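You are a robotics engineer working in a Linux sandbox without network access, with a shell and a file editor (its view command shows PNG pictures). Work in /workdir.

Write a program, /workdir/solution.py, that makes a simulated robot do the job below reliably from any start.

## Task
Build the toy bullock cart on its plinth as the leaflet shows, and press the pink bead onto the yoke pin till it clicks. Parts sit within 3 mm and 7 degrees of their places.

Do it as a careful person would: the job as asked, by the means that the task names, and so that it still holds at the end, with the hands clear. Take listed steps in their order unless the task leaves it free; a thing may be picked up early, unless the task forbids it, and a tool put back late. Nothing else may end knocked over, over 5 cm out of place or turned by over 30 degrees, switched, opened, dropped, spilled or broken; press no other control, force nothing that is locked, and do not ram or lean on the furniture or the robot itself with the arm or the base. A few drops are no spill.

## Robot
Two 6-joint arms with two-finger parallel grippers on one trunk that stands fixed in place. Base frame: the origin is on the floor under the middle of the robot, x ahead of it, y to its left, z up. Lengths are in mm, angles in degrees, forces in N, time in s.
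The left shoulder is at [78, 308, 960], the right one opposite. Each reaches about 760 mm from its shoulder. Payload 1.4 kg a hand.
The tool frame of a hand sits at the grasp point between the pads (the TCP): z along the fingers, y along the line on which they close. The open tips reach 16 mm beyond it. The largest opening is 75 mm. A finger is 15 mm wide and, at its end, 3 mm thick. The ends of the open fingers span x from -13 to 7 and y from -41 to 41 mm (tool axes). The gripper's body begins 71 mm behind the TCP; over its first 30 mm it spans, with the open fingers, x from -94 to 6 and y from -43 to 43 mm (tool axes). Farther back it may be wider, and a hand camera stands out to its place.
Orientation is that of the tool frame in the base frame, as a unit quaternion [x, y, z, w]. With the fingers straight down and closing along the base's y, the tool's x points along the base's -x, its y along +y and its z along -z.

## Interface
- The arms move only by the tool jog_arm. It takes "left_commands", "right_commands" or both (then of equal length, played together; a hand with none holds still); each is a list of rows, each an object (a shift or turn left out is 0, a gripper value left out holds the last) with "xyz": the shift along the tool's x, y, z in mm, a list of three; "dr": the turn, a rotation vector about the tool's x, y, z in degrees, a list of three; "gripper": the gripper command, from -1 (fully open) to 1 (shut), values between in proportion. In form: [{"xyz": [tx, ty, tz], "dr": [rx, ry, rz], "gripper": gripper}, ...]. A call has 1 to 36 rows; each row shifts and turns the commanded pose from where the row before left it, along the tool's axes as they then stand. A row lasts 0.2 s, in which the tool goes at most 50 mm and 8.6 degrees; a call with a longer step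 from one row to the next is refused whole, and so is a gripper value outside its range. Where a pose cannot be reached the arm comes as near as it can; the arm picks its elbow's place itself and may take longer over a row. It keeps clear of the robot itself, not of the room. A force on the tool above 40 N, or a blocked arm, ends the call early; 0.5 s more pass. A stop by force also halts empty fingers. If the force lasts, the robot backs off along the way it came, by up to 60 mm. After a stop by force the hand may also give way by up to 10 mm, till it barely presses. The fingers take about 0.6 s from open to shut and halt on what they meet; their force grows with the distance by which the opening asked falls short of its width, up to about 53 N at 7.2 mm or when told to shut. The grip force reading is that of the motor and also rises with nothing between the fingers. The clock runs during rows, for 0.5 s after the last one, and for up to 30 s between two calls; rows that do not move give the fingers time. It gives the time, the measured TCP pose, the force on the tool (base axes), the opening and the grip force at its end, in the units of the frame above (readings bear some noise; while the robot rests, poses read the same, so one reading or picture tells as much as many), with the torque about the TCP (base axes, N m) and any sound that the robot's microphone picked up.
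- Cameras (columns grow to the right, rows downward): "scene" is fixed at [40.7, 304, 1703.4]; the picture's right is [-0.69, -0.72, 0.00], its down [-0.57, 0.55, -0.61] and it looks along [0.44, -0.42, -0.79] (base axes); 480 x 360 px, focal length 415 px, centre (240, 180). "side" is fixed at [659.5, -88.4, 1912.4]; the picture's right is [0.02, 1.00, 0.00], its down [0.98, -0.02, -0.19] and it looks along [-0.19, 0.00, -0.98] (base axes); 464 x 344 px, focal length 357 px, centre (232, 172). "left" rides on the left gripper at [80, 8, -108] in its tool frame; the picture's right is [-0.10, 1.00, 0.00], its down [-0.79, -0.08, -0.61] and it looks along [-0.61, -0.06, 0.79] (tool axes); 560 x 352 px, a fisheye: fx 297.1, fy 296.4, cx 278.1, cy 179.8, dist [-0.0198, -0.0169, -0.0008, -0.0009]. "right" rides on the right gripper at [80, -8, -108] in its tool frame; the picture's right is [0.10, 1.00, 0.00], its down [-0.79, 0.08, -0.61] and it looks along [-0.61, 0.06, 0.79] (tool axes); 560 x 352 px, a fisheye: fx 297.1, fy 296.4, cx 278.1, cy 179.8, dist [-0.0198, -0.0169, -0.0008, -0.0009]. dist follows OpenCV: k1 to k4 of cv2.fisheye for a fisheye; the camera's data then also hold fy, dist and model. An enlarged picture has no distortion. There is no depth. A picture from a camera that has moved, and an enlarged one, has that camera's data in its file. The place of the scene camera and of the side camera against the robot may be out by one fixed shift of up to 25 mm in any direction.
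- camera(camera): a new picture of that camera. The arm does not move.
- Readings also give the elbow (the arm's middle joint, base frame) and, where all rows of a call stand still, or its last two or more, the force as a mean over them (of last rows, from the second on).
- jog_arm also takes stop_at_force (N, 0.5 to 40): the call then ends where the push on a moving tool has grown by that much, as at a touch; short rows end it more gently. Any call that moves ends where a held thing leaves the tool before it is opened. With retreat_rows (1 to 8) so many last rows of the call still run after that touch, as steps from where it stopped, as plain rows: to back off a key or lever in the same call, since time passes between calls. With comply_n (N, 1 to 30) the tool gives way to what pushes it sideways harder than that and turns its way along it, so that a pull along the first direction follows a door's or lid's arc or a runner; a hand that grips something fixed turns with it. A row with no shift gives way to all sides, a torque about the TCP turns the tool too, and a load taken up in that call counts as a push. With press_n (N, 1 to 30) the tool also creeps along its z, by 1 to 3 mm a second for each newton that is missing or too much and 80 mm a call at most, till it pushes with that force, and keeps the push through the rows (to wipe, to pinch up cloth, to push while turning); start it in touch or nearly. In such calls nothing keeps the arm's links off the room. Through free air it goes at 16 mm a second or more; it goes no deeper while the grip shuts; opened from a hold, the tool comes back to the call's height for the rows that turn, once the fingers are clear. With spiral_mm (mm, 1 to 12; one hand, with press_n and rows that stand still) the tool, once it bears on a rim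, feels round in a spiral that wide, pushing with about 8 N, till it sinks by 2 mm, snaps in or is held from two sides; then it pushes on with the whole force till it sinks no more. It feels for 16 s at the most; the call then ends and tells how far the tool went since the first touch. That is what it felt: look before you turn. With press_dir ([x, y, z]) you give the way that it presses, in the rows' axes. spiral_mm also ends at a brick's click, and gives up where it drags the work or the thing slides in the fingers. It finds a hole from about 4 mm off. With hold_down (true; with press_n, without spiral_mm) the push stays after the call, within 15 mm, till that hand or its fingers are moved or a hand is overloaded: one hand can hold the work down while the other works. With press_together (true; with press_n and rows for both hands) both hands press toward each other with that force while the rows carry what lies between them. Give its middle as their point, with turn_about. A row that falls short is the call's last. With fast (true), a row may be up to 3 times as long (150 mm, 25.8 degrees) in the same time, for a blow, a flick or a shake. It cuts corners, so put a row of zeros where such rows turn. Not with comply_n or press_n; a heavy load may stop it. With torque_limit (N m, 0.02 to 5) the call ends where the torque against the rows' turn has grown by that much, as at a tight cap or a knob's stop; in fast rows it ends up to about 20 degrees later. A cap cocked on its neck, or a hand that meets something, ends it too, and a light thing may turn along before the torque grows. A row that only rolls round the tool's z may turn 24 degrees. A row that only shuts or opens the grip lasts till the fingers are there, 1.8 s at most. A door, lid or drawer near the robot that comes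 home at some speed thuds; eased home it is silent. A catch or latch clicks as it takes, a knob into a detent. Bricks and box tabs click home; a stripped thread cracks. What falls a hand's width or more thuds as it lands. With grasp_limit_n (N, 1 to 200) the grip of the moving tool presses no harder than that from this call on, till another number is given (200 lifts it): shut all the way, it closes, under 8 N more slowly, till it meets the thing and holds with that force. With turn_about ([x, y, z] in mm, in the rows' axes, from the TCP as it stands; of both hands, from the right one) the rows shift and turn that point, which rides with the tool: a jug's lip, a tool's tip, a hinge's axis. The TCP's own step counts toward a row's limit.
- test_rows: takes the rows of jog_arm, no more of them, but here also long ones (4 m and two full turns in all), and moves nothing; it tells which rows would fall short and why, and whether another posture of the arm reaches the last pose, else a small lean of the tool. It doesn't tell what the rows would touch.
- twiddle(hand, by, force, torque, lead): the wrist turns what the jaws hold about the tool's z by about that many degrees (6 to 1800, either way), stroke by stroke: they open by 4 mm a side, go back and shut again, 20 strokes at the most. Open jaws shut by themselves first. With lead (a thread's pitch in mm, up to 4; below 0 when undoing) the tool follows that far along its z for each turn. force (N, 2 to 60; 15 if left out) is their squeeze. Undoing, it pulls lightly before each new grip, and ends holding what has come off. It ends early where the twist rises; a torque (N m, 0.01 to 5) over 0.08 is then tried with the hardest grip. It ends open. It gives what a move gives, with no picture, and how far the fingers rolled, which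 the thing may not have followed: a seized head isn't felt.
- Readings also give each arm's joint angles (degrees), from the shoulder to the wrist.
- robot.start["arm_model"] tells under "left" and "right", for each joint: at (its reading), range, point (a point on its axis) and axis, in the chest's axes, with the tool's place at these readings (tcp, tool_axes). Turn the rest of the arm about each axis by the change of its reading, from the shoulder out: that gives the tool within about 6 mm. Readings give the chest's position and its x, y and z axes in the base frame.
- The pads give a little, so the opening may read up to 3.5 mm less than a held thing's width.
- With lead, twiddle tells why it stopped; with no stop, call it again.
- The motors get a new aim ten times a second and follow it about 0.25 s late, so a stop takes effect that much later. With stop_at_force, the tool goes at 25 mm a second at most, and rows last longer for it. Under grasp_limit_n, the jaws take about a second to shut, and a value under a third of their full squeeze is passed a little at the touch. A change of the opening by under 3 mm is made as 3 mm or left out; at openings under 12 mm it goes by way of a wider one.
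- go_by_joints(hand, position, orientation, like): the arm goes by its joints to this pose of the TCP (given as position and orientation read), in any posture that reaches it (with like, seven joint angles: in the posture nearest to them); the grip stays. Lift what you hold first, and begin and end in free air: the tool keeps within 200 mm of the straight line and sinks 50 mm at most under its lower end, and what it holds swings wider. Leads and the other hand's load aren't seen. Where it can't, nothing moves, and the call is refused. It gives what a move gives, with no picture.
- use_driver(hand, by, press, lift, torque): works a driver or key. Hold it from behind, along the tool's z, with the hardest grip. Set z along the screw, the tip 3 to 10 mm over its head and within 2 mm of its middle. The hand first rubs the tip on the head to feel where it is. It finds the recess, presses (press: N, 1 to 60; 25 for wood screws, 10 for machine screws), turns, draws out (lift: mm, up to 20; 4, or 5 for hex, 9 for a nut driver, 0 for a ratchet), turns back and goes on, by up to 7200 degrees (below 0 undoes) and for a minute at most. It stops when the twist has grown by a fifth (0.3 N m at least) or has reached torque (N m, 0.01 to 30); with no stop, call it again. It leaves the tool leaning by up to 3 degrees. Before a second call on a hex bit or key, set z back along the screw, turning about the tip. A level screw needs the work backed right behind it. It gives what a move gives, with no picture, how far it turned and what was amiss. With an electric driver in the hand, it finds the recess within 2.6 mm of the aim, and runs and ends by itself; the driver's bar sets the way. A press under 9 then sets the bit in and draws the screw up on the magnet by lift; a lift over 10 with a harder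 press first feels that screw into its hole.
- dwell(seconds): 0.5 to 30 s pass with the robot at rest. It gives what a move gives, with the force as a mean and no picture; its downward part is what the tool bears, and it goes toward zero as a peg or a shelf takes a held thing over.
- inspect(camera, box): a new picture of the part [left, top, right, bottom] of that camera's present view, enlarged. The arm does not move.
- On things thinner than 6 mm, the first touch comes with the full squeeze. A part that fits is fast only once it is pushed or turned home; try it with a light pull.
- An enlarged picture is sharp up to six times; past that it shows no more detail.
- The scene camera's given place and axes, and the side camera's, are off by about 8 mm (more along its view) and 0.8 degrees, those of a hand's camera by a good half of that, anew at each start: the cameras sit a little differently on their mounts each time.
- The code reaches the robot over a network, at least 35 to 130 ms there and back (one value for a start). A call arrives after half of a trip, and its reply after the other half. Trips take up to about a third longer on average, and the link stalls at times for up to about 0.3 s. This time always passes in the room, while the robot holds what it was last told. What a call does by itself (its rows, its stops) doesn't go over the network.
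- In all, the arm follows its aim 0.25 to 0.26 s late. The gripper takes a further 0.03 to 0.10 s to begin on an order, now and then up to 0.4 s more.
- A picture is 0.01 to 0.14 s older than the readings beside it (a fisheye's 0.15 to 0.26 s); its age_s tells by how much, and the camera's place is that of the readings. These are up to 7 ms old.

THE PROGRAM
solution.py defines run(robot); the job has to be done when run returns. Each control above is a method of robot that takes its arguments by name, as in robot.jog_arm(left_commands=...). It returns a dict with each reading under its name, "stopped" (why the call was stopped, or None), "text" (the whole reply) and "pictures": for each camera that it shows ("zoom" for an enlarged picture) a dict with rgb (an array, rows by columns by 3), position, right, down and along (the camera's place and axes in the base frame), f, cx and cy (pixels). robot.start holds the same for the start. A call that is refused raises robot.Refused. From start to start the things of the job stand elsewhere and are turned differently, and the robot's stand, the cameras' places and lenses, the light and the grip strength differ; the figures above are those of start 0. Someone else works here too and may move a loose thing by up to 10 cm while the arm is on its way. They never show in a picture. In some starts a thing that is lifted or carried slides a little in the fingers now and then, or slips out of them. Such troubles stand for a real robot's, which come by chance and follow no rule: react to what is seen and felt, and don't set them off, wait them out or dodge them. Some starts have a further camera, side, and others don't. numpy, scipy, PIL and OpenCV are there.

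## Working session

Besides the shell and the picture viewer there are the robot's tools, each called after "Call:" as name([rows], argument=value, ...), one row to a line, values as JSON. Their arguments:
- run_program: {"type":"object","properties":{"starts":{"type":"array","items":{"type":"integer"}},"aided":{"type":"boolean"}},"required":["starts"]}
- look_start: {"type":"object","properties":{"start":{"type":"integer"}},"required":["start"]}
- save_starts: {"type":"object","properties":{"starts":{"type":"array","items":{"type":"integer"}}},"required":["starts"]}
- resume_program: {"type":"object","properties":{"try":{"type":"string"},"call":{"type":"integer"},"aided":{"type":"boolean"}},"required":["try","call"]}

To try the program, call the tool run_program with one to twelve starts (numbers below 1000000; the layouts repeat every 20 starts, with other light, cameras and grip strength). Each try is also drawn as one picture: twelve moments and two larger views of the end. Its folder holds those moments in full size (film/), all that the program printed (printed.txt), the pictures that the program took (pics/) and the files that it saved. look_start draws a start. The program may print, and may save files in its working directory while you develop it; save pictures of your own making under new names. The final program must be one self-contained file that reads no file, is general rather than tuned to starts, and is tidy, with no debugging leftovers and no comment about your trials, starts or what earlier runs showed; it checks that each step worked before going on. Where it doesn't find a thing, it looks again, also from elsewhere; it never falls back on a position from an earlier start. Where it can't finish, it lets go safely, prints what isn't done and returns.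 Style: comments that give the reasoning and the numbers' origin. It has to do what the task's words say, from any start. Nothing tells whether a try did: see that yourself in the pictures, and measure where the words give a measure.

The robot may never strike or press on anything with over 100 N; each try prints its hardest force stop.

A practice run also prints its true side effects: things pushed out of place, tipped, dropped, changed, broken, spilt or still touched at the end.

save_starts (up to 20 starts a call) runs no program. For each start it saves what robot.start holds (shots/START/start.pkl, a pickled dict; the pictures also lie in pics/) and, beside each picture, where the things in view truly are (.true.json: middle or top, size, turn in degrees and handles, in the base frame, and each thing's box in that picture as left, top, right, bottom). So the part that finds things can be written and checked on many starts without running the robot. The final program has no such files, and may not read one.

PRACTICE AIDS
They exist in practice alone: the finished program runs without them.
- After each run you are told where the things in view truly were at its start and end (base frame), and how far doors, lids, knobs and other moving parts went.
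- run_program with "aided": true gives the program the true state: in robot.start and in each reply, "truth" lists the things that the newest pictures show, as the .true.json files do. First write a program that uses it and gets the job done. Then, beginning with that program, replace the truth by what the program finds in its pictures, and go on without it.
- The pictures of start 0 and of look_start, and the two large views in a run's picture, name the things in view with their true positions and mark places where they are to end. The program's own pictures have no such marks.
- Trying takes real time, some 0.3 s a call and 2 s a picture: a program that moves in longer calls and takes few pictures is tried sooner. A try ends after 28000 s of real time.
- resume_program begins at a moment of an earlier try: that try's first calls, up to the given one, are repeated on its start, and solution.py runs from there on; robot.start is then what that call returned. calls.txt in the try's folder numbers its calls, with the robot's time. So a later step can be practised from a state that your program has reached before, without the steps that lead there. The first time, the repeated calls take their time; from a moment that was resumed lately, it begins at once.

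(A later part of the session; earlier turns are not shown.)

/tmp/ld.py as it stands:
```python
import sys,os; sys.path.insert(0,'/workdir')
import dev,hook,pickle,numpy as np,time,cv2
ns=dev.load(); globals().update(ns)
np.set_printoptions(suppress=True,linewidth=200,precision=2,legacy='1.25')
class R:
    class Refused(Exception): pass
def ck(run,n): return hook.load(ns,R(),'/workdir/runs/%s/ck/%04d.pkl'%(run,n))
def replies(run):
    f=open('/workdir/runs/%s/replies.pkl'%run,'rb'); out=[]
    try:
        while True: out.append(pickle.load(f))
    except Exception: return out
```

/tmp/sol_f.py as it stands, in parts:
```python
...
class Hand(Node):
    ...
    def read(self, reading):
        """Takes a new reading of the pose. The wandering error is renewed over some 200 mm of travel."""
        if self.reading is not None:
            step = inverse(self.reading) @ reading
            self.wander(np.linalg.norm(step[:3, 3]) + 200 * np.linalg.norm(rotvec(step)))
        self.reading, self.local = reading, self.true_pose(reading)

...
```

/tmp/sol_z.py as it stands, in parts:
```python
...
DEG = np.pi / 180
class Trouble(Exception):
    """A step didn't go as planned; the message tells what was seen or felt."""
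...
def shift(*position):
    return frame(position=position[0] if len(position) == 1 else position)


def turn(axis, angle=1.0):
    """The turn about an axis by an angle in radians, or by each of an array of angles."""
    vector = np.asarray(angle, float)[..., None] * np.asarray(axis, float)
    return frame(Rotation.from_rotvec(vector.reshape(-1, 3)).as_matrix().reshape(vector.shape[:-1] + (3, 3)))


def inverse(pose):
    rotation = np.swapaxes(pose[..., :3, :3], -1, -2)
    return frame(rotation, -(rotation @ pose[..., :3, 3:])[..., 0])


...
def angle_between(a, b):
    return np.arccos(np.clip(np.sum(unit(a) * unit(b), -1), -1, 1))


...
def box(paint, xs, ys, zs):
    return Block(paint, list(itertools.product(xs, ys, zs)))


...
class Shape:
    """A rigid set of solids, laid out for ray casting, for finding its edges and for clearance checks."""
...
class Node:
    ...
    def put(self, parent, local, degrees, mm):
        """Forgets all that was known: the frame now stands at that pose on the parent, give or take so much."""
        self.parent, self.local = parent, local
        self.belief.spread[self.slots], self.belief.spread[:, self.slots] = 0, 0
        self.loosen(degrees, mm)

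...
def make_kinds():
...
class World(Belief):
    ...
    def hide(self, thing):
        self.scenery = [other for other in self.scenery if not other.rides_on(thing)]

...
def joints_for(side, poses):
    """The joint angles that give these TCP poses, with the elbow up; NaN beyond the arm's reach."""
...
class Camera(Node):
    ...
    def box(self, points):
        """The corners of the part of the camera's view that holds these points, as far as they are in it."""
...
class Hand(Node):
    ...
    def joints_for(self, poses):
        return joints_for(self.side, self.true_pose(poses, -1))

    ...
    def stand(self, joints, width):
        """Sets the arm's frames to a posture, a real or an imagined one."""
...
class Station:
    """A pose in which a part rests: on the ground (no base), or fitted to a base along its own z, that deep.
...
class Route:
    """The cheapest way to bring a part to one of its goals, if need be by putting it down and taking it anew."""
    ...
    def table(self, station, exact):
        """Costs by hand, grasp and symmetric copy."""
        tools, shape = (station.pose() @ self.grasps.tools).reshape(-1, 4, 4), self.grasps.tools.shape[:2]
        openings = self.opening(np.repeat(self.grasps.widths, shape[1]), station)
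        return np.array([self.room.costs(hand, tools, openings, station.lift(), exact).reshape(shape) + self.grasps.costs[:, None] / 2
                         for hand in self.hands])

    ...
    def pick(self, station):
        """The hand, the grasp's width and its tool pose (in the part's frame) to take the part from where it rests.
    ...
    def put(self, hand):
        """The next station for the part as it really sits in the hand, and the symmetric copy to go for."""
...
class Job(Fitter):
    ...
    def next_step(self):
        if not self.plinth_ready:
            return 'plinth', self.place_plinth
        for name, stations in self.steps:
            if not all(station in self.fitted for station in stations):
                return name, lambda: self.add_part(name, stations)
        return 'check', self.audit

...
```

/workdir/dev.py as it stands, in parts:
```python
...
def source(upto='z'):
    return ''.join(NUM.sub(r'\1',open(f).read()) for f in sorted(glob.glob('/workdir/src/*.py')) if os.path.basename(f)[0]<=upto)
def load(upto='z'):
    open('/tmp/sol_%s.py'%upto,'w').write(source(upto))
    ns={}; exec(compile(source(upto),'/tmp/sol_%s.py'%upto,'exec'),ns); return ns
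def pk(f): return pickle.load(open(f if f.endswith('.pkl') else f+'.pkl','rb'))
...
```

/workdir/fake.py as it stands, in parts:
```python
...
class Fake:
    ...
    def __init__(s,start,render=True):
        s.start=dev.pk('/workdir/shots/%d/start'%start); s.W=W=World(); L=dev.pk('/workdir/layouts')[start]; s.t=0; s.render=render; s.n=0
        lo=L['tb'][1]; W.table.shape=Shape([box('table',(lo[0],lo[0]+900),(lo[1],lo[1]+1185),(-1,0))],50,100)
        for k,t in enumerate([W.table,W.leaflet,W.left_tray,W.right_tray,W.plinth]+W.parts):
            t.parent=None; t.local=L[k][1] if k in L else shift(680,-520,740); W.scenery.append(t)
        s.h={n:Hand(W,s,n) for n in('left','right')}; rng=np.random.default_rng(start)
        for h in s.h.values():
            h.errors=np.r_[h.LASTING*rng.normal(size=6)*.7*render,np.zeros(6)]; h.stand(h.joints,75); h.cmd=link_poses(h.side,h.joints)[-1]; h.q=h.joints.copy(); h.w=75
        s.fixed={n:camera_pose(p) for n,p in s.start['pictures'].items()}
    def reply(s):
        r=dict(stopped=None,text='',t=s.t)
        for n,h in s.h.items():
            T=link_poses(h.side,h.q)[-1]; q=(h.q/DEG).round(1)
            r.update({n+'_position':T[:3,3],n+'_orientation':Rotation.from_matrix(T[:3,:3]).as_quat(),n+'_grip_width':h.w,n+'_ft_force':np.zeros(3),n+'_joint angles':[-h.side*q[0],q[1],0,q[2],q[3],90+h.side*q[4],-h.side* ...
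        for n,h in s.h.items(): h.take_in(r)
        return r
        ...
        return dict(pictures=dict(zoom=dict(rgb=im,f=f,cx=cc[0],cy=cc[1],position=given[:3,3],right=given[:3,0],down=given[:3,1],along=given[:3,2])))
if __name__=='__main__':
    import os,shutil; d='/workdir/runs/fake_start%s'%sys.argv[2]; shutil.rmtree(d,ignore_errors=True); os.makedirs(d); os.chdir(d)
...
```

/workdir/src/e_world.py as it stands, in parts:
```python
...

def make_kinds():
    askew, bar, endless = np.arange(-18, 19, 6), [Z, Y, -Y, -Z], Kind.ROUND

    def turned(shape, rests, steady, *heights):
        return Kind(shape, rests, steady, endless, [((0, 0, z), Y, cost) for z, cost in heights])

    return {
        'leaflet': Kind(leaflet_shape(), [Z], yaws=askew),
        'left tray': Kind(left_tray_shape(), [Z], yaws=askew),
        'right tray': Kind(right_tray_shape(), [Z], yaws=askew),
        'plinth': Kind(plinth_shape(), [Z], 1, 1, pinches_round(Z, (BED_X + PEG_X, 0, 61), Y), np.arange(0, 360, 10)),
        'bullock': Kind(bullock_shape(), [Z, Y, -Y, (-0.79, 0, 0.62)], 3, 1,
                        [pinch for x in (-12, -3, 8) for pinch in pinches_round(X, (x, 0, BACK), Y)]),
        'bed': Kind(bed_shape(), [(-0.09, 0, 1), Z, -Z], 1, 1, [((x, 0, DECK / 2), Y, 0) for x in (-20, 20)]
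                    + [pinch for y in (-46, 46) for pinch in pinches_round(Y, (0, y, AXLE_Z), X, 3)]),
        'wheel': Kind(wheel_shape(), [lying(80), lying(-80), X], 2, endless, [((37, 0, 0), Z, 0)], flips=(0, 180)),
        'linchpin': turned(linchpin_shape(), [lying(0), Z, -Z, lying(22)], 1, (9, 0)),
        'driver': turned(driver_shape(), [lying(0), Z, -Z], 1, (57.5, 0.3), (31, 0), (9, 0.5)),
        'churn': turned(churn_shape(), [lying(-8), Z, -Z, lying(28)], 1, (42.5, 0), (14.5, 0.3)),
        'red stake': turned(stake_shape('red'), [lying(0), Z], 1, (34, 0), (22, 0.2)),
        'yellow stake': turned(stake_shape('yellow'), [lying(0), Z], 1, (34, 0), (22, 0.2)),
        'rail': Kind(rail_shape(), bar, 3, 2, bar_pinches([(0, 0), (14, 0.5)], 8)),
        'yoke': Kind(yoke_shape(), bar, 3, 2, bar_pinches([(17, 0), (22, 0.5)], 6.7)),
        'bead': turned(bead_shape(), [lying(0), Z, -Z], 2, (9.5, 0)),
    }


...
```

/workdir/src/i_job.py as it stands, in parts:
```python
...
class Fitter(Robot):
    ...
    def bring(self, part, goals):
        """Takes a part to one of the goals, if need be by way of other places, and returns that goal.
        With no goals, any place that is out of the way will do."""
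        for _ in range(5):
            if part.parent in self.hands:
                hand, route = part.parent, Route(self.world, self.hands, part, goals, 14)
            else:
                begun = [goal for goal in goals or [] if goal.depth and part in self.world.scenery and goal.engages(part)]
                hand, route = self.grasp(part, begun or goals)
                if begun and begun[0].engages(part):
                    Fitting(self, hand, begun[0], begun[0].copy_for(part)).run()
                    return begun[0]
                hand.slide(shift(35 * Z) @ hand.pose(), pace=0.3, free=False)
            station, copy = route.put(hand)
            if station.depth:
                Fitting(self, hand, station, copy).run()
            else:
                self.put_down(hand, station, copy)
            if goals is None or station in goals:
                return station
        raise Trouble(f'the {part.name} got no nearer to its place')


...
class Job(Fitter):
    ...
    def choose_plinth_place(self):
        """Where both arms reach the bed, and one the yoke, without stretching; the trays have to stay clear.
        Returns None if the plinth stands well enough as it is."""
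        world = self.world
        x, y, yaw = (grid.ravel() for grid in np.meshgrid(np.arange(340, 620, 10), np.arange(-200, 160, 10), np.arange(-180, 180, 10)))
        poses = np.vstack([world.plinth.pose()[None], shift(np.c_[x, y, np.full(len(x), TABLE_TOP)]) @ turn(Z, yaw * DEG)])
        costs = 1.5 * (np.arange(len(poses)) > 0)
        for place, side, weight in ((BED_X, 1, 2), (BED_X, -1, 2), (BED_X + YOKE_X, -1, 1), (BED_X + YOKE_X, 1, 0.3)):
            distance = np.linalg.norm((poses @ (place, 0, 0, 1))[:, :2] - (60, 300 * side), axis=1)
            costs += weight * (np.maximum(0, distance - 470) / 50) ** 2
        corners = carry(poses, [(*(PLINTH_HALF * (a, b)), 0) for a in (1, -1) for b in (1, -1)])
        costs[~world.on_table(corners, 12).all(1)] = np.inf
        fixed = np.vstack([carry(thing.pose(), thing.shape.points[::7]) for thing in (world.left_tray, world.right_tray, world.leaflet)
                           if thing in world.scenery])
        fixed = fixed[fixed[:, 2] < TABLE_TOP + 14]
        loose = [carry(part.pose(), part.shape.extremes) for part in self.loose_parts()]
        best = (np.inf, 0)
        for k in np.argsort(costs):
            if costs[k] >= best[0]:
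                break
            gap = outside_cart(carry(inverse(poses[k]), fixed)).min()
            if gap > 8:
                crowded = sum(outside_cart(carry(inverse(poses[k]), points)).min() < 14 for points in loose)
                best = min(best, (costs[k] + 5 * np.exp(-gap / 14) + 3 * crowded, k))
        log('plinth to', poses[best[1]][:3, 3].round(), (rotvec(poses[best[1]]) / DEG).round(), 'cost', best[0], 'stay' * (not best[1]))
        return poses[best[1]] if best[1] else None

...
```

```bash
cd /workdir && cat > dry.py <<'E'
"""kinematic dry run: plans every step of a layout and teleports the parts"""
import sys,time; sys.path.insert(0,'/workdir')
import dev,numpy as np
NS=dev.load(); globals().update(NS); np.set_printoptions(suppress=True,linewidth=200,precision=2,legacy='1.25')
LL=dev.pk('/workdir/layouts'); OUT=[]
NS['log']=lambda *w: OUT.append(' '.join(map(str,w))) if w[0]=='plinth to' else None
KINDS=make_kinds(); NS['make_kinds']=lambda:KINDS
class Stub:
    class Refused(Exception): pass
    def __init__(s,start): s.start=dev.pk('/workdir/shots/%d/start'%start)
class Dry(Job):
    noise=1
    def __init__(s,start):
        super().__init__(Stub(start)); W=s.world; L=LL[start]; s.rng=np.random.default_rng(start); s.moves=0; s.fails=[]; s.total=0
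        lo=L['tb'][1]; W.table.shape=Shape([box('table',(lo[0],lo[0]+900),(lo[1],lo[1]+1185),(-1,0))],50,100)
        for k,t in enumerate([W.table,W.leaflet,W.left_tray,W.right_tray,W.plinth]+W.parts):
            pose=L[k][1] if k in L else shift(600,-400,756)
            if t in W.racked: pass
            else: t.parent=None; t.local=pose
            W.scenery.append(t)
    def locate(s,t): pass
    def survey(s): pass
    def bring(s,part,goals):
        text=''; t0=time.time()
        try:
            for _ in range(5):
                rest=Station(None,part.pose(),0 if part.parent is None else 12)
                for spare in (14,8):
                    route=Route(s.world,s.hands,part,goals,spare); choice=route.pick(rest)
                    if choice: break
                else: raise Trouble('no pick')
                hand,width,grasp=choice; tool=part.pose()@grasp; s.moves+=1
                text+=' %s%.0f(%.0f)'%(hand.name[0].upper(),route.cost,angle_between(tool[:3,2],-Z)/DEG); s.total+=route.cost*(_==0)
                hand.stand(hand.joints_for(tool),width-1.3); part.grips.append((hand,grasp))
                err=turn(Y,s.rng.normal()*1.5*DEG*s.noise)@shift(s.rng.normal(size=3)*(1.2,0,1.2)*s.noise)
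                part.parent,part.local,hand.held=hand,err@inverse(grasp),part
                try: station,copy=route.put(hand)
                finally: hand.held=None
                tool=station.pose()@copy@inverse(part.local); q=hand.joints_for(tool)
                text+='>%s(%.0f e%.0f)'%('' if station in route.goals else 'via[%.0f %.0f %.1f]'%(*station.pose()[:2,3],station.pose()[2,2]),angle_between(tool[:3,2],-Z)/DEG,q[2]/DEG)
                part.parent=station.base; part.local=station.local@copy; hand.stand(s.PARKED*(hand.side,1,1,1,1,1),75)
                if goals is None or station in goals: return station
            raise Trouble('no nearer')
        except Trouble as e:
            text+=' FAIL '+str(e)[:12]; s.fails.append(part.name)
            if goals: part.parent=goals[0].base; part.local=goals[0].local; return goals[0]
            s.world.hide(part)
        finally: OUT.append('%s%s:%s'%(part.name.replace(' stake',''),'*'*(goals is None),text))
    def run(s):
        while True:
            name,step=s.next_step()
            if name=='check': return
            step()
if __name__=='__main__':
    for start in map(int,sys.argv[1:]):
        del OUT[:]; t=time.time(); job=Dry(start); job.run()
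        print('==',start,'moves',job.moves,'total %.0f'%job.total,'fails',job.fails,'%.0f s'%(time.time()-t)); print('  ',' | '.join(OUT),flush=True)
E
export OMP_NUM_THREADS=1 OPENBLAS_NUM_THREADS=1; (python dry.py 0 1 2 3 4 5 6 7 8 9 > /tmp/d1.txt 2>&1 &) ; timeout 570 python dry.py 10 11 12 13 14 15 16 17 18 19 > /tmp/d2.txt 2>&1; cat /tmp/d1.txt /tmp/d2.txt
```

```text
== 0 moves 19 total 69 fails ['linchpin', 'rail', 'yoke'] 90 s
   plinth to [ 420. -110.  740.] [  0.   0. -90.] cost 7.3638166881341975  | plinth: R1(30)>(30 e117) | bullock: R9(18)>via[568 -137 1.0](54 e96) R0(16)>(16 e126) | bullock: R3(43)>(41 e77) | bed: L5(30)>(29 e94) | wheel: L0(6)>(9 e67) | wheel: L1(0)>(46 e85) | linchpin: L3(43)>(41 e106) | linchpin: FAIL no pick | driver: R10(18)>(78 e132) | churn: R8(31)>(67 e88) | yellow: R1(6)>(4 e81) | yellow: R2(18)>(18 e81) | red: R0(6)>(3 e70) | red: R0(6)>(6 e75) | red: R0(18)>(19 e70) | red: R1(18)>(19 e99) | rail: R3(6)>(6 e75) | rail: FAIL no pick | yoke: FAIL no pick | bead: L21(13)>via[470 220 0.0](13 e92) L8(24)>(68 e80)
== 1 moves 17 total 52 fails ['linchpin', 'rail', 'yoke', 'bead'] 85 s
   plinth to [420. -50. 740.] [  0.   0. -90.] cost 4.456749450918274  | plinth: R1(30)>(31 e96) | bullock: R0(15)>(17 e82) | bullock: R9(44)>via[568 -107 1.0](45 e68) R0(16)>(16 e96) | bed: L5(30)>(30 e110) | wheel: L0(6)>(6 e79) | wheel: L1(3)>(29 e79) | linchpin: L4(37)>(42 e121) | linchpin: FAIL no pick | driver: R6(26)>(67 e82) | churn: R13(34)>(67 e61) | yellow: R1(6)>(8 e72) | yellow: R2(18)>(18 e64) | red: R0(6)>(5 e64) | red: R1(18)>(19 e68) | red: R1(30)>(31 e78) | red: R1(18)>(18 e93) | rail: R6(6)>(6 e55) | rail: FAIL no pick | yoke: FAIL no pick | bead: FAIL no pick
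== 2 moves 19 total 50 fails ['rail', 'yoke'] 98 s
   plinth to [440.  10. 740.] [  0.   0. -50.] cost 4.900645067327817  | plinth: L1(30)>(30 e104) | bullock: R0(6)>(9 e75) | bullock: R0(25)>(24 e68) | bed: L1(6)>(6 e74) | wheel: L0(6)>(7 e87) | wheel: L0(6)>(7 e80) | linchpin: L2(4)>(8 e96) | linchpin: L2(6)>(9 e71) | driver: R13(13)>via[410 -347 0.0](14 e111) R4(36)>(54 e118) | churn: R8(36)>(66 e76) | yellow: R2(30)>(29 e82) | yellow: R3(30)>(27 e61) | red: R0(6)>(6 e66) | red: R0(6)>(2 e71) | red: R1(30)>(31 e73) | red: R2(30)>(29 e59) | rail: R7(6)>(8 e57) | rail: FAIL no pick | yoke: FAIL no pick | bead: L8(27)>(65 e58)
== 3 moves 24 total 68 fails ['yoke'] 82 s
   plinth to [420. -80. 740.] [  0.   0. -90.] cost 7.422493062585108  | linchpin*: L2(5)>(9 e101) | plinth: R0(18)>(17 e88) | bullock: R0(5)>(7 e96) | bullock: R8(33)>via[568 -137 1.0](33 e76) R0(16)>(16 e104) | bed: L5(30)>(30 e102) | wheel: L0(6)>(6 e70) | wheel: L1(3)>(42 e84) | linchpin: L5(18)>(17 e90) | linchpin: L6(28)>via[470 210 1.0](28 e74) L9(24)>via[470 210 1.0](24 e64) L12(25)>(30 e64) | driver: R15(21)>via[469 -426 0.0](12 e91) R4(36)>(55 e111) | churn: R3(57)>(54 e78) | yellow: R1(6)>(4 e73) | yellow: R2(18)>(15 e68) | red: R0(6)>(9 e70) | red: R0(6)>(4 e67) | red: R1(18)>(20 e65) | red: R1(18)>(15 e95) | rail: R3(6)>(7 e67) | rail: R8(30)>(32 e79) | yoke: FAIL no pick | bead: L5(39)>(42 e58)
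== 4 moves 13 total 37 fails ['bullock', 'bullock', 'linchpin', 'linchpin', 'driver', 'rail', 'yoke'] 81 s
   plinth to [440. -40. 740.] [  -0.   -0. -100.] cost 5.994246375085152  | plinth: L1(42)>(41 e105) | bullock: FAIL no pick | bullock: FAIL no pick | bed: L5(30)>(28 e107) | wheel: L0(6)>(4 e72) | wheel: L5(12)>(72 e81) | linchpin: FAIL no pick | linchpin: FAIL no pick | driver: FAIL no pick | churn: R1(29)>(27 e65) | yellow: R2(18)>(19 e68) | yellow: R4(18)>(20 e56) | red: R1(18)>(17 e61) | red: R1(30)>(28 e68) | red: R1(30)>(31 e64) | red: R1(30)>(29 e73) | rail: R8(30)>(29 e73) | rail: FAIL no pick | yoke: FAIL no pick | bead: L6(31)>(45 e76)
== 5 moves 17 total 66 fails ['plinth', 'bullock', 'bed', 'yoke'] 50 s
   plinth to [550. -20. 740.] [  0.   0. -10.] cost 22.04692868780659  | plinth: FAIL no pick | bullock: FAIL no pick | bullock: R1(43)>(41 e68) | bed: FAIL no pick | wheel: L2(6)>(53 e110) | wheel: L1(21)>(40 e80) | linchpin: L2(6)>(7 e65) | linchpin: L5(31)>(30 e60) | driver: R13(19)>via[484 -501 0.0](11 e72) R4(24)>(67 e106) | churn: R1(29)>(29 e75) | yellow: R2(30)>(30 e89) | yellow: R3(30)>(28 e73) | red: R1(6)>(4 e71) | red: R1(18)>(16 e62) | red: R1(30)>(30 e63) | red: L7(66)>(67 e89) | rail: R6(30)>(32 e65) | rail: R11(21)>(21 e71) | yoke: FAIL no pick | bead: L8(9)>(80 e79)
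== 6 moves 16 total 40 fails ['bullock', 'linchpin', 'rail', 'yoke'] 63 s
   plinth to [420. -80. 740.] [  0.   0. -90.] cost 5.279239535445799  | plinth: R0(6)>(8 e84) | bullock: R2(15)>(17 e92) | bullock: FAIL no pick | bed: L5(30)>(30 e103) | wheel: L0(6)>(5 e68) | wheel: L1(3)>(44 e86) | linchpin: L4(40)>(41 e113) | linchpin: FAIL no pick | driver: R4(49)>(44 e92) | churn: R7(30)>(64 e77) | yellow: R1(6)>(7 e73) | yellow: R2(18)>(18 e73) | red: R0(6)>(7 e70) | red: R0(6)>(5 e67) | red: R1(18)>(18 e61) | red: R1(18)>(18 e97) | rail: R4(6)>(5 e65) | rail: FAIL no pick | yoke: FAIL no pick | bead: L8(12)>(79 e107)
== 10 moves 19 total 44 fails ['bullock', 'yoke'] 74 s
   plinth to [440.  20. 740.] [0. 0. 0.] cost 7.056197627197079  | plinth: L0(18)>(16 e84) | bullock: FAIL no pick | bullock: R1(30)>(30 e80) | bed: L2(6)>(5 e77) | wheel: L0(6)>(5 e90) | wheel: L0(3)>(18 e86) | linchpin: L2(19)>(19 e110) | linchpin: L2(5)>(6 e66) | driver: R3(52)>(41 e76) | churn: R0(4)>(6 e83) | yellow: R2(6)>(6 e71) | yellow: R2(30)>(29 e109) | red: R0(6)>(5 e78) | red: R0(6)>(5 e71) | red: R1(6)>(5 e91) | red: R1(18)>(16 e65) | rail: R4(30)>(29 e87) | rail: R4(30)>(28 e99) | yoke: FAIL no pick | bead: L18(1)>via[455 430 0.0](1 e87) L7(24)>(65 e98)
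== 11 moves 20 total 51 fails ['linchpin', 'yoke'] 89 s
   plinth to [ 370. -100.  740.] [  0.   0. -90.] cost 4.59216782596431  | plinth: R0(6)>(6 e82) | bullock: R0(6)>(6 e100) | bullock: R8(33)>via[568 -92 1.0](34 e66) R0(16)>(17 e136) | bed: L2(6)>(7 e78) | wheel: L0(6)>(5 e77) | wheel: L1(0)>(27 e82) | linchpin: L3(16)>(20 e102) | linchpin: FAIL no pick | driver: R4(38)>(55 e104) | churn: R0(4)>(7 e76) | yellow: R1(6)>(7 e73) | yellow: R1(6)>(5 e91) | red: R0(6)>(7 e81) | red: R0(6)>(5 e85) | red: R0(6)>(7 e61) | red: R1(18)>(18 e112) | rail: R3(6)>(7 e74) | rail: R3(6)>(7 e87) | yoke: FAIL no pick | bead: L21(13)>via[470 220 0.0](12 e95) L8(24)>(64 e98)
== 12 moves 20 total 68 fails ['bullock', 'yoke'] 86 s
   plinth to [340.  10. 740.] [  0.   0. -90.] cost 2.4225960407421  | plinth: L0(6)>(6 e98) | bullock: R0(14)>(17 e124) | bullock: FAIL no pick | bed: L0(6)>(6 e109) | wheel: L0(6)>(3 e90) | wheel: L0(6)>(7 e112) | linchpin: L2(8)>(5 e72) | linchpin: L3(18)>(19 e125) | driver: R4(24)>(67 e141) | churn: R14(6)>via[479 -329 -0.1](17 e71) R5(44)>(54 e96) | yellow: R1(6)>(5 e75) | yellow: R2(18)>(19 e72) | red: R0(6)>(7 e71) | red: R1(18)>(17 e61) | red: R1(18)>(16 e94) | red: R1(30)>(30 e78) | rail: R5(6)>(4 e52) | rail: R8(30)>(28 e77) | yoke: FAIL no pick | bead: L26(14)>via[490 -83 0.0](24 e50) R10(24)>(67 e139)
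== 13 moves 19 total 68 fails ['yellow stake', 'yoke'] 70 s
   plinth to [420.  10. 740.] [  0.   0. -90.] cost 5.074194657976396  | plinth: R5(18)>(15 e52) | bullock: R0(6)>(8 e89) | bullock: R8(33)>via[568 -62 1.0](33 e57) R0(16)>(16 e84) | bed: L5(30)>(29 e122) | wheel: L0(6)>(8 e94) | wheel: L1(0)>(30 e86) | linchpin: L3(17)>(20 e115) | linchpin: L3(8)>(5 e56) | driver: R6(17)>(79 e134) | churn: R1(29)>(28 e61) | yellow: L2(42)>(42 e131) | yellow: FAIL no pick | red: R1(30)>(31 e70) | red: R1(30)>(30 e72) | red: R2(18)>(17 e66) | red: R2(30)>(29 e51) | rail: R8(30)>(31 e70) | rail: R12(30)>(29 e48) | yoke: FAIL no pick | bead: L7(22)>(69 e117)
== 14 moves 16 total 42 fails ['linchpin', 'yellow stake', 'rail', 'yoke'] 65 s
   plinth to [420.  10. 740.] [  0.   0. -90.] cost 5.183087808536957  | plinth: R4(30)>(29 e85) | bullock: R0(12)>(7 e76) | bullock: R1(28)>(30 e99) | bed: L5(30)>(31 e122) | wheel: L0(6)>(5 e92) | wheel: L1(0)>(33 e88) | linchpin: FAIL no pick | linchpin: L3(16)>(17 e114) | driver: R3(4)>(79 e135) | churn: R1(29)>(29 e62) | yellow: L2(42)>(42 e131) | yellow: FAIL no pick | red: R1(30)>(30 e68) | red: R1(30)>(30 e72) | red: R2(18)>(17 e66) | red: R2(30)>(31 e55) | rail: R8(30)>(31 e71) | rail: FAIL no pick | yoke: FAIL no pick | bead: L7(9)>(76 e127)
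== 15 moves 21 total 79 fails ['bed', 'linchpin', 'yoke'] 83 s
   plinth to [420.  60. 740.] [ 0.  0. 90.] cost 10.958766599897459  | linchpin*: L2(4)>(4 e86) | plinth: L1(30)>(31 e90) | bullock: R0(23)>(23 e73) | bullock: R14(55)>via[575 179 1.0](55 e46) L2(16)>(16 e67) | bed: FAIL no pick | wheel: L0(6)>(4 e67) | wheel: L1(12)>(44 e86) | linchpin: L5(18)>(19 e100) | linchpin: FAIL no pick | driver: R16(30)>via[484 -396 0.0](0 e87) R4(36)>(56 e123) | churn: R0(3)>(8 e74) | yellow: R2(30)>(29 e103) | yellow: R2(6)>(5 e68) | red: R0(6)>(4 e67) | red: R0(6)>(4 e68) | red: R1(6)>(6 e84) | red: R1(18)>(17 e57) | rail: R4(30)>(28 e91) | rail: R9(42)>(42 e91) | yoke: FAIL no pick | bead: L20(11)>via[485 290 0.0](12 e89) L7(24)>(65 e145)
== 16 moves 21 total 63 fails ['yoke'] 75 s
   plinth to [400.  10. 740.] [  0.   0. -30.] cost 2.810168744532733  | plinth: L0(18)>(17 e96) | bullock: R6(28)>(60 e128) | bullock: R2(20)>(53 e130) | bed: L0(6)>(6 e102) | wheel: L0(6)>(7 e91) | wheel: L0(6)>(4 e93) | linchpin: L2(8)>(6 e104) | linchpin: L3(6)>(5 e88) | driver: R4(25)>(67 e128) | churn: R14(3)>via[494 -344 -0.1](3 e77) R5(44)>(55 e137) | yellow: L2(30)>(31 e121) | yellow: R2(30)>(32 e108) | red: R0(6)>(7 e86) | red: R0(6)>(6 e60) | red: R0(6)>(3 e90) | red: R1(18)>(16 e72) | rail: R3(6)>(7 e84) | rail: R4(6)>(5 e66) | yoke: FAIL no pick | bead: L19(2)>via[285 -82 0.0](2 e62) R7(24)>(65 e131)
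```

```bash
cd /workdir && pkill -f dry.py; cat /tmp/d1.txt | tail -6; sed -n 1,303p src/a_geometry.py | grep -n "^def \|^class \|    def \|^[A-Z_, ]* =" ; cat > /tmp/t2.py <<'E'
import cProfile,pstats,sys
sys.argv=['x']; exec(open('/workdir/dry.py').read().replace("__name__=='__main__'","0"))
job=Dry(2); job.steps=[s for s in job.steps if s[0] in('bed','wheel','linchpin','driver','yellow stake')]
cProfile.run('job.run()','/tmp/prof'); pstats.Stats('/tmp/prof').sort_stats('tottime').print_stats(12)
E
OMP_NUM_THREADS=1 python /tmp/t2.py | cut -c1-150 | tail -22
```

```text
== 5 moves 17 total 66 fails ['plinth', 'bullock', 'bed', 'yoke'] 50 s
   plinth to [550. -20. 740.] [  0.   0. -10.] cost 22.04692868780659  | plinth: FAIL no pick | bullock: FAIL no pick | bullock: R1(43)>(41 e68) | bed: FAIL no pick | wheel: L2(6)>(53 e110) | wheel: L1(21)>(40 e80) | linchpin: L2(6)>(7 e65) | linchpin: L5(31)>(30 e60) | driver: R13(19)>via[484 -501 0.0](11 e72) R4(24)>(67 e106) | churn: R1(29)>(29 e75) | yellow: R2(30)>(30 e89) | yellow: R3(30)>(28 e73) | red: R1(6)>(4 e71) | red: R1(18)>(16 e62) | red: R1(30)>(30 e63) | red: L7(66)>(67 e89) | rail: R6(30)>(32 e65) | rail: R11(21)>(21 e71) | yoke: FAIL no pick | bead: L8(9)>(80 e79)
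== 6 moves 16 total 40 fails ['bullock', 'linchpin', 'rail', 'yoke'] 63 s
   plinth to [420. -80. 740.] [  0.   0. -90.] cost 5.279239535445799  | plinth: R0(6)>(8 e84) | bullock: R2(15)>(17 e92) | bullock: FAIL no pick | bed: L5(30)>(30 e103) | wheel: L0(6)>(5 e68) | wheel: L1(3)>(44 e86) | linchpin: L4(40)>(41 e113) | linchpin: FAIL no pick | driver: R4(49)>(44 e92) | churn: R7(30)>(64 e77) | yellow: R1(6)>(7 e73) | yellow: R2(18)>(18 e73) | red: R0(6)>(7 e70) | red: R0(6)>(5 e67) | red: R1(18)>(18 e61) | red: R1(18)>(18 e97) | rail: R4(6)>(5 e65) | rail: FAIL no pick | yoke: FAIL no pick | bead: L8(12)>(79 e107)
== 7 moves 20 total 53 fails ['yoke'] 57 s
   plinth to [370.  10. 740.] [  0.   0. -90.] cost 2.6405362729189017  | plinth: R4(30)>(30 e69) | bullock: R0(6)>(5 e81) | bullock: R8(33)>via[546 75 1.0](33 e54) L0(18)>(18 e93) | bed: L1(6)>(8 e91) | wheel: L0(6)>(3 e103) | wheel: L0(6)>(6 e84) | linchpin: L4(6)>(6 e78) | linchpin: L3(18)>(19 e122) | driver: R4(24)>(66 e137) | churn: R0(17)>(18 e62) | yellow: R1(6)>(4 e68) | yellow: R2(18)>(17 e58) | red: R0(6)>(6 e69) | red: R1(30)>(30 e61) | red: R1(30)>(30 e71) | red: R1(18)>(19 e91) | rail: R7(30)>(28 e81) | rail: R8(30)>(29 e70) | yoke: FAIL no pick | bead: L6(16)>(54 e100)
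10:X, Y, Z = np.eye(3)
11:DEG = np.pi / 180
14:class Trouble(Exception):
20:def unit(v):
25:def frame(rotation=np.eye(3), position=(0, 0, 0)):
33:def shift(*position):
37:def turn(axis, angle=1.0):
43:def inverse(pose):
48:def carry(pose, points):
54:def rotvec(pose):
58:def small_pose(step):
63:def adjoint(pose):
69:def along(axis, position=(0, 0, 0)):
76:def angle_between(a, b):
80:def dot(a, b):
84:def spread_out(count):
90:SPREAD_OUT = spread_out(200)
95:class Lathe:
98:    def __init__(self, paint, profile, pose=np.eye(4)):
105:class Block:
108:    def __init__(self, paint, corners):
112:def box(paint, xs, ys, zs):
116:def rod(paint, start, end, radius, end_radius=None):
122:def ball(paint, centre, radius, length=None, axis=Z):
127:def mouth(centre, radius, axis=Z):
132:def steps(length, spacing, least=1):
138:class Shape:
141:    def __init__(self, solids, spacing=1.0, grain=2.5):
160:    def add_lathe(self, lathe):
166:        def ring(radius, spacing, least, phase=0.0):
190:    def add_block(self, block):
219:    def outline(self, eye):
235:    def face(self, way):
250:class Stage:
253:    def __init__(self, placed, eye):
264:    def near_pairs(rays, middles, reaches):
270:    def cast(self, rays):
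Sat Dec 26 11:35:03 2026    /tmp/prof

         1117882 function calls (1115345 primitive calls) in 25.429 seconds

   Ordered by: internal time
   List reduced from 299 to 12 due to restriction <12>

   ncalls  tottime  percall  cumtime  percall filename:lineno(function)
      199   22.080    0.111   22.101    0.111 /tmp/sol_z.py:1612(gaps)
    14915    0.691    0.000    0.706    0.000 /tmp/sol_z.py:48(carry)
    29880    0.536    0.000    0.536    0.000 {built-in method numpy._core._multiarray_umath.interp}
    25134    0.534    0.000    0.534    0.000 {method 'reduce' of 'numpy.ufunc' objects}
     7470    0.169    0.000    0.801    0.000 /tmp/sol_z.py:1565(fits)
       18    0.163    0.009    0.226    0.013 /tmp/sol_z.py:1607(__init__)
      341    0.158    0.000    0.366    0.001 /tmp/sol_z.py:1593(arm_balls)
    12929    0.123    0.000    0.123    0.000 {built-in method builtins.abs}
      150    0.111    0.001    0.708    0.005 /tmp/sol_z.py:1085(ground)
      858    0.083    0.000    0.113    0.000 /tmp/sol_z.py:1207(joints_for)
    10593    0.079    0.000    0.143    0.000 /tmp/sol_z.py:37(turn)
    36110    0.075    0.000    0.167    0.000 /tmp/sol_z.py:25(frame)
```

```bash
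cd /workdir && sed -n 1,95p src/a_geometry.py; grep -n "class Shape" -A62 src/a_geometry.py
```

```text
import collections
import itertools

import cv2
import numpy as np
from scipy.spatial import ConvexHull, cKDTree
from scipy.spatial.distance import cdist
from scipy.spatial.transform import Rotation

X, Y, Z = np.eye(3)
DEG = np.pi / 180


class Trouble(Exception):
    """A step didn't go as planned; the message tells what was seen or felt."""


# ---------------------------------------------------------------- poses (4 x 4 matrices, mm)

def unit(v):
    v = np.asarray(v, float)
    return v / np.maximum(np.linalg.norm(v, axis=-1, keepdims=True), 1e-12)


def frame(rotation=np.eye(3), position=(0, 0, 0)):
    """A pose, or a stack of poses, from rotation matrices and positions."""
    rotation, position = np.asarray(rotation, float), np.asarray(position, float)
    pose = np.zeros(np.broadcast_shapes(rotation.shape[:-2], position.shape[:-1]) + (4, 4))
    pose[..., :3, :3], pose[..., :3, 3], pose[..., 3, 3] = rotation, position, 1
    return pose


def shift(*position):
    return frame(position=position[0] if len(position) == 1 else position)


def turn(axis, angle=1.0):
    """The turn about an axis by an angle in radians, or by each of an array of angles."""
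    vector = np.asarray(angle, float)[..., None] * np.asarray(axis, float)
    return frame(Rotation.from_rotvec(vector.reshape(-1, 3)).as_matrix().reshape(vector.shape[:-1] + (3, 3)))


def inverse(pose):
    rotation = np.swapaxes(pose[..., :3, :3], -1, -2)
    return frame(rotation, -(rotation @ pose[..., :3, 3:])[..., 0])


def carry(pose, points):
    """Points of a frame, given in the frame that its pose is given in."""
    return np.asarray(points, float) @ np.swapaxes(pose[..., :3, :3], -1, -2) + (
        pose[..., None, :3, 3] if pose.ndim > 2 else pose[:3, 3])


def rotvec(pose):
    return Rotation.from_matrix(pose[..., :3, :3]).as_rotvec()


def small_pose(step):
    """The pose for six numbers: a rotation vector and a shift."""
    return shift(step[3:]) @ turn(step[:3])


def adjoint(pose):
    """Maps a small motion in a frame's own axes to the same motion about the origin of the outer frame."""
    rotation = pose[:3, :3]
    return np.block([[rotation, np.zeros((3, 3))], [np.cross(pose[:3, 3], rotation.T).T, rotation]])


def along(axis, position=(0, 0, 0)):
    """A frame whose z lies along the axis."""
    z = unit(axis)
    x = unit(np.cross(Y if abs(z[1]) < 0.9 else X, z))
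    return frame(np.c_[x, np.cross(z, x), z], position)


def angle_between(a, b):
    return np.arccos(np.clip(np.sum(unit(a) * unit(b), -1), -1, 1))


def dot(a, b):
    return np.einsum('...i,...i->...', a, b)


def spread_out(count):
    """Directions spread evenly over the sphere."""
    z, angle = np.linspace(-1, 1, count), np.arange(count) * np.pi * (3 - np.sqrt(5))
    return np.c_[np.sqrt(1 - z * z) * np.cos(angle), np.sqrt(1 - z * z) * np.sin(angle), z]


SPREAD_OUT = spread_out(200)


# ---------------------------------------------------------------- solids

class Lathe:
138:class Shape:
139-    """A rigid set of solids, laid out for ray casting, for finding its edges and for clearance checks."""
140-
141-    def __init__(self, solids, spacing=1.0, grain=2.5):
142-        self.spacing, self.grain = spacing, grain
143-        self.cones, self.planes, self.blocks, self.creases, self.flanks, self.skin = [], [], [], [], [], []
144-        for solid in solids:
145-            (self.add_lathe if isinstance(solid, Lathe) else self.add_block)(solid)
146-        self.cones = np.reshape(self.cones, (-1, 12))     # base, axis, radius, its growth, height, paint, reach, side
147-        self.planes = np.reshape(self.planes, (-1, 16, 4))
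148-        self.blocks = np.reshape(self.blocks, (-1, 5))    # middle, reach, paint
149-        self.creases = np.vstack(self.creases)            # point, tangent, both normals, sharp or not, spacing
150-        self.flanks = np.vstack(self.flanks + [np.zeros((0, 11))])   # point of the axis, axis, radius, normal, side, spacing
151-        skin = np.vstack(self.skin)
152-        self.points, self.normals, self.paints = skin[:, :3], skin[:, 3:6], skin[:, 6].astype(int)
153-        self.middle = (self.points.min(0) + self.points.max(0)) / 2
154-        self.reach = np.linalg.norm(self.points - self.middle, axis=1).max() + grain
155-        # A golden-ratio sequence: any share of the edge points picked by it is spread evenly.
156-        self.lots = np.arange(len(self.creases) + len(self.flanks)) * 0.6180339887 % 1
157-        self.extremes = self.points[np.unique(np.argmax(self.points @ SPREAD_OUT.T, 0))]
158-        self.faces = {}
159-
160-    def add_lathe(self, lathe):
161-        x, y, axis = lathe.pose[:3, :3].T
162-        origin, profile = lathe.pose[:3, 3], lathe.profile
163-        spans = np.diff(profile, axis=0)
164-        normals = unit(spans[:, ::-1] * [1, -1])
165-
166-        def ring(radius, spacing, least, phase=0.0):
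167-            angles = 2 * np.pi * (steps(2 * np.pi * radius, spacing, least) + phase)
168-            return np.outer(np.cos(angles), x) + np.outer(np.sin(angles), y)
169-
170-        for i, ((radius, height), (wider, higher), (outward, upward)) in enumerate(zip(profile, spans, normals)):
171-            base, length, paint = origin + height * axis, np.hypot(wider, higher), lathe.paints[i]
172-            rise = higher if abs(higher) > 0.01 else 0.01      # a flat face is a very low cone
173-            reach = np.hypot(max(radius, radius + wider), higher / 2)
174-            self.cones.append([*base, *axis, radius, wider, rise, paint, reach, 1])
175-            for t in steps(length, self.grain):
176-                out = ring(radius + t * wider, self.grain, 3, 0.37 * t)
177-                self.skin.append(np.c_[base + t * higher * axis + (radius + t * wider) * out,
178-                                       outward * out + upward * axis, np.full(len(out), paint)])
179-            if abs(outward) > 0.2 and length > 0.2:
180-                ts = steps(length, self.spacing)
181-                self.flanks += [np.array([[*(base + t * higher * axis), *axis, radius + t * wider, outward, upward,
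182-                                           side, length / len(ts)] for t in ts]) for side in (1, -1)]
183-            if radius > 0 and (i > 0 or np.allclose(profile[0], profile[-1])):
184-                out = ring(radius, self.spacing, 16)
185-                sharp = normals[i - 1] @ normals[i] < np.cos(28 * DEG) or lathe.paints[i - 1] != paint
186-                self.creases.append(np.c_[base + radius * out, np.cross(axis, out),
187-                                          normals[i - 1, 0] * out + normals[i - 1, 1] * axis, outward * out + upward * axis,
188-                                          np.tile([sharp, 2 * np.pi * radius / len(out)], (len(out), 1))])
189-
190-    def add_block(self, block):
191-        corners, hull = block.corners, ConvexHull(block.corners)
192-        faces = {}
193-        for plane in hull.equations:
194-            faces[tuple(np.flatnonzero(abs(corners @ plane[:3] + plane[3]) < 1e-6))] = plane
195-        faces = sorted(faces.items())
196-        self.planes.append(np.array([faces[i % len(faces)][1] for i in range(16)]))
197-        middle = corners.mean(0)
198-        self.blocks.append([*middle, np.linalg.norm(corners - middle, axis=1).max(), block.paint])
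199-        for (one, plane), (other, next_plane) in itertools.combinations(faces, 2):
200-            ends = corners[sorted(set(one) & set(other))]
```

```bash
cd /workdir && grep -n "^\[73[7-9]\|^\[74\|^\[75[0-4]" runs/025_start2/log.txt | cut -c1-220; cat > /tmp/t1.py <<'E'
exec(open('/tmp/ld.py').read())
rs=replies('025_start2')
for n in range(742,752):
    nm,k,r=rs[n]
    if nm=='jog_arm':
        h=list(k)[0][:-9]; print(n,h,len(list(k.values())[0]),r['t'],np.array(r[h+'_position']),np.array(r[h+'_ft_force']),r[h+'_joint angles'],r[h+'_grip_width'],r['stopped'])
print(np.array([np.r_[x.get('xyz',[0,0,0]),x.get('dr',[0,0,0])] for x in list(rs[747][1].values())[0]]))
print(rs[747][2]['text'][:900])
E
python /tmp/t1.py; ls runs/025_start2/o | sed -n '/07[45]/p' | tr '\n' ' '
```

```text
92:[74 146/174]     look right j0 linch 0.39
93:[74 146/175]     find linchpin False  ['393 0.24 5', '396 0.21 4']
953:[737 1227/2135]     look left j0 bed 0.73 rail 0.77
954:[737 1227/2135]    miss [[0.41, -0.43, 0.26], [0.41, -0.42, 0.49]] was [[0.1, -0.4, 0.0], [0.1, -0.2, 0.2]] [-0.3  0.2 -0. ] sd [0.18 0.22 0.3 ]
955:[737 1227/2135] CHECKPOINT 737 13
956:[737 1227/2136] pick rail right cost 6.2 direct w 12.0 at [ 559. -245.  779.] z [ 0.05  0.31 -0.95] grasp [ 4. -0. 15.] q [  5.  56.  66.  53.  19. -75.]
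957:[739 1234/2140]     look right j0 rail 0.81
958:[741 1236/2143]     look right j0 rail 0.82
959:[741 1236/2143]       trim [[0.0, -0.7, 1.2]] [0. 0. 0. 0. 0. 0.] True
960:[741 1236/2143]   grasp error [ 0.3 -0.1 -1.4] [-0.2  0.8  0.3]
961:[742 1237/2144]   width 11.3
962:[743 1239/2147] put rail at [ 425. -510.  746.] up [0.   0.01 1.  ] z [ 0.29  0.14 -0.95]
963:[745 1244/2153]     look right j0 rail 0.83 linch 0.27 linch 0.39
964:[747 1247/2155] TROUBLE the right arm was stopped in row 5 (right hand): the force on the tool passed its limit at 40 N (the readings are from after the stop); the commanded pose is now the measured one
965:[748 1248/2156] CHECKPOINT 748 13
966:[748 1248/2159] put rail at [ 425. -510.  747.] up [ 0.   -0.04  1.  ] z [ 0.25 -0.17 -0.95]
967:[750 1252/2164]     look right j0 rail 0.79
968:[754 1258/2169]     look right j0 rail 0.78 linch 0.31 linch 0.10
969:[754 1258/2174] TROUBLE there is no way to take the rail to its place
970:[754 1258/2174] TROUBLE giving up on rail
971:[754 1258/2174] CHECKPOINT 754 13
972:[754 1258/2176] pick yoke right cost 11.2 direct w 11.4 at [ 605. -227.  778.] z [ 0.04  0.5  -0.87] grasp [-16.   0.  13.] q [  2.  67.  47.  58.  31. -78.]
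742 right 3 1237.3 [ 544.2 -246.5  778.6] [-3.1 -0.6 -0.3] [4.7, 56.2, 0.0, 66.8, 52.4, 71.1, -76.7] 11.3 None
743 right 6 1239.0 [ 544.2 -247.1  810.1] [-0.2  0.2 -2.5] [4.6, 54.2, 0.0, 63.1, 58.6, 71.1, -76.7] 11.3 None
744 right 12 1243.7 [ 404.3 -514.9  781.9] [-2.2  0.4  1.1] [-33.5, 38.0, 0.0, 99.9, 32.7, 74.3, -54.3] 11.3 None
746 right 5 1245.4 [ 403.7 -507.2  759.3] [ 0.1 -0.8  1.8] [-32.2, 39.5, 0.0, 103.6, 26.3, 75.4, -52.7] 11.3 stopped in row 5 (right hand): the force on the tool passed its limit at 40 N (the readings are from after the stop); the commanded pose is now the measured one
748 right 3 1247.8 [ 400.9 -505.6  770.8] [-0.1  0.3 -2.6] [-32.3, 37.7, 0.0, 103.5, 28.8, 75.4, -52.7] 11.3 None
749 right 10 1252.5 [ 407.1 -509.6  782.4] [ 2.3 -3.4 -2.8] [-31.2, 36.1, 0.0, 103.6, 24.0, 91.5, 7.0] 11.3 None
751 right 5 1254.2 [ 409.3 -509.2  758.9] [0.  0.7 4.2] [-31.7, 39.4, 0.0, 104.3, 19.8, 89.9, 6.6] 11.3 None
0074.jpg 0075.jpg 0741.jpg 0745.jpg 0750.jpg 0754.jpg 0756.jpg 0758.jpg Traceback (most recent call last):
  File "/tmp/t1.py", line 7, in <module>
    print(np.array([np.r_[x.get('xyz',[0,0,0]),x.get('dr',[0,0,0])] for x in list(rs[747][1].values())[0]]))
                                                                             ~~~~~~~~~~~~~~~~~~~~~~~~~^^^
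TypeError: 'float' object is not iterable
```

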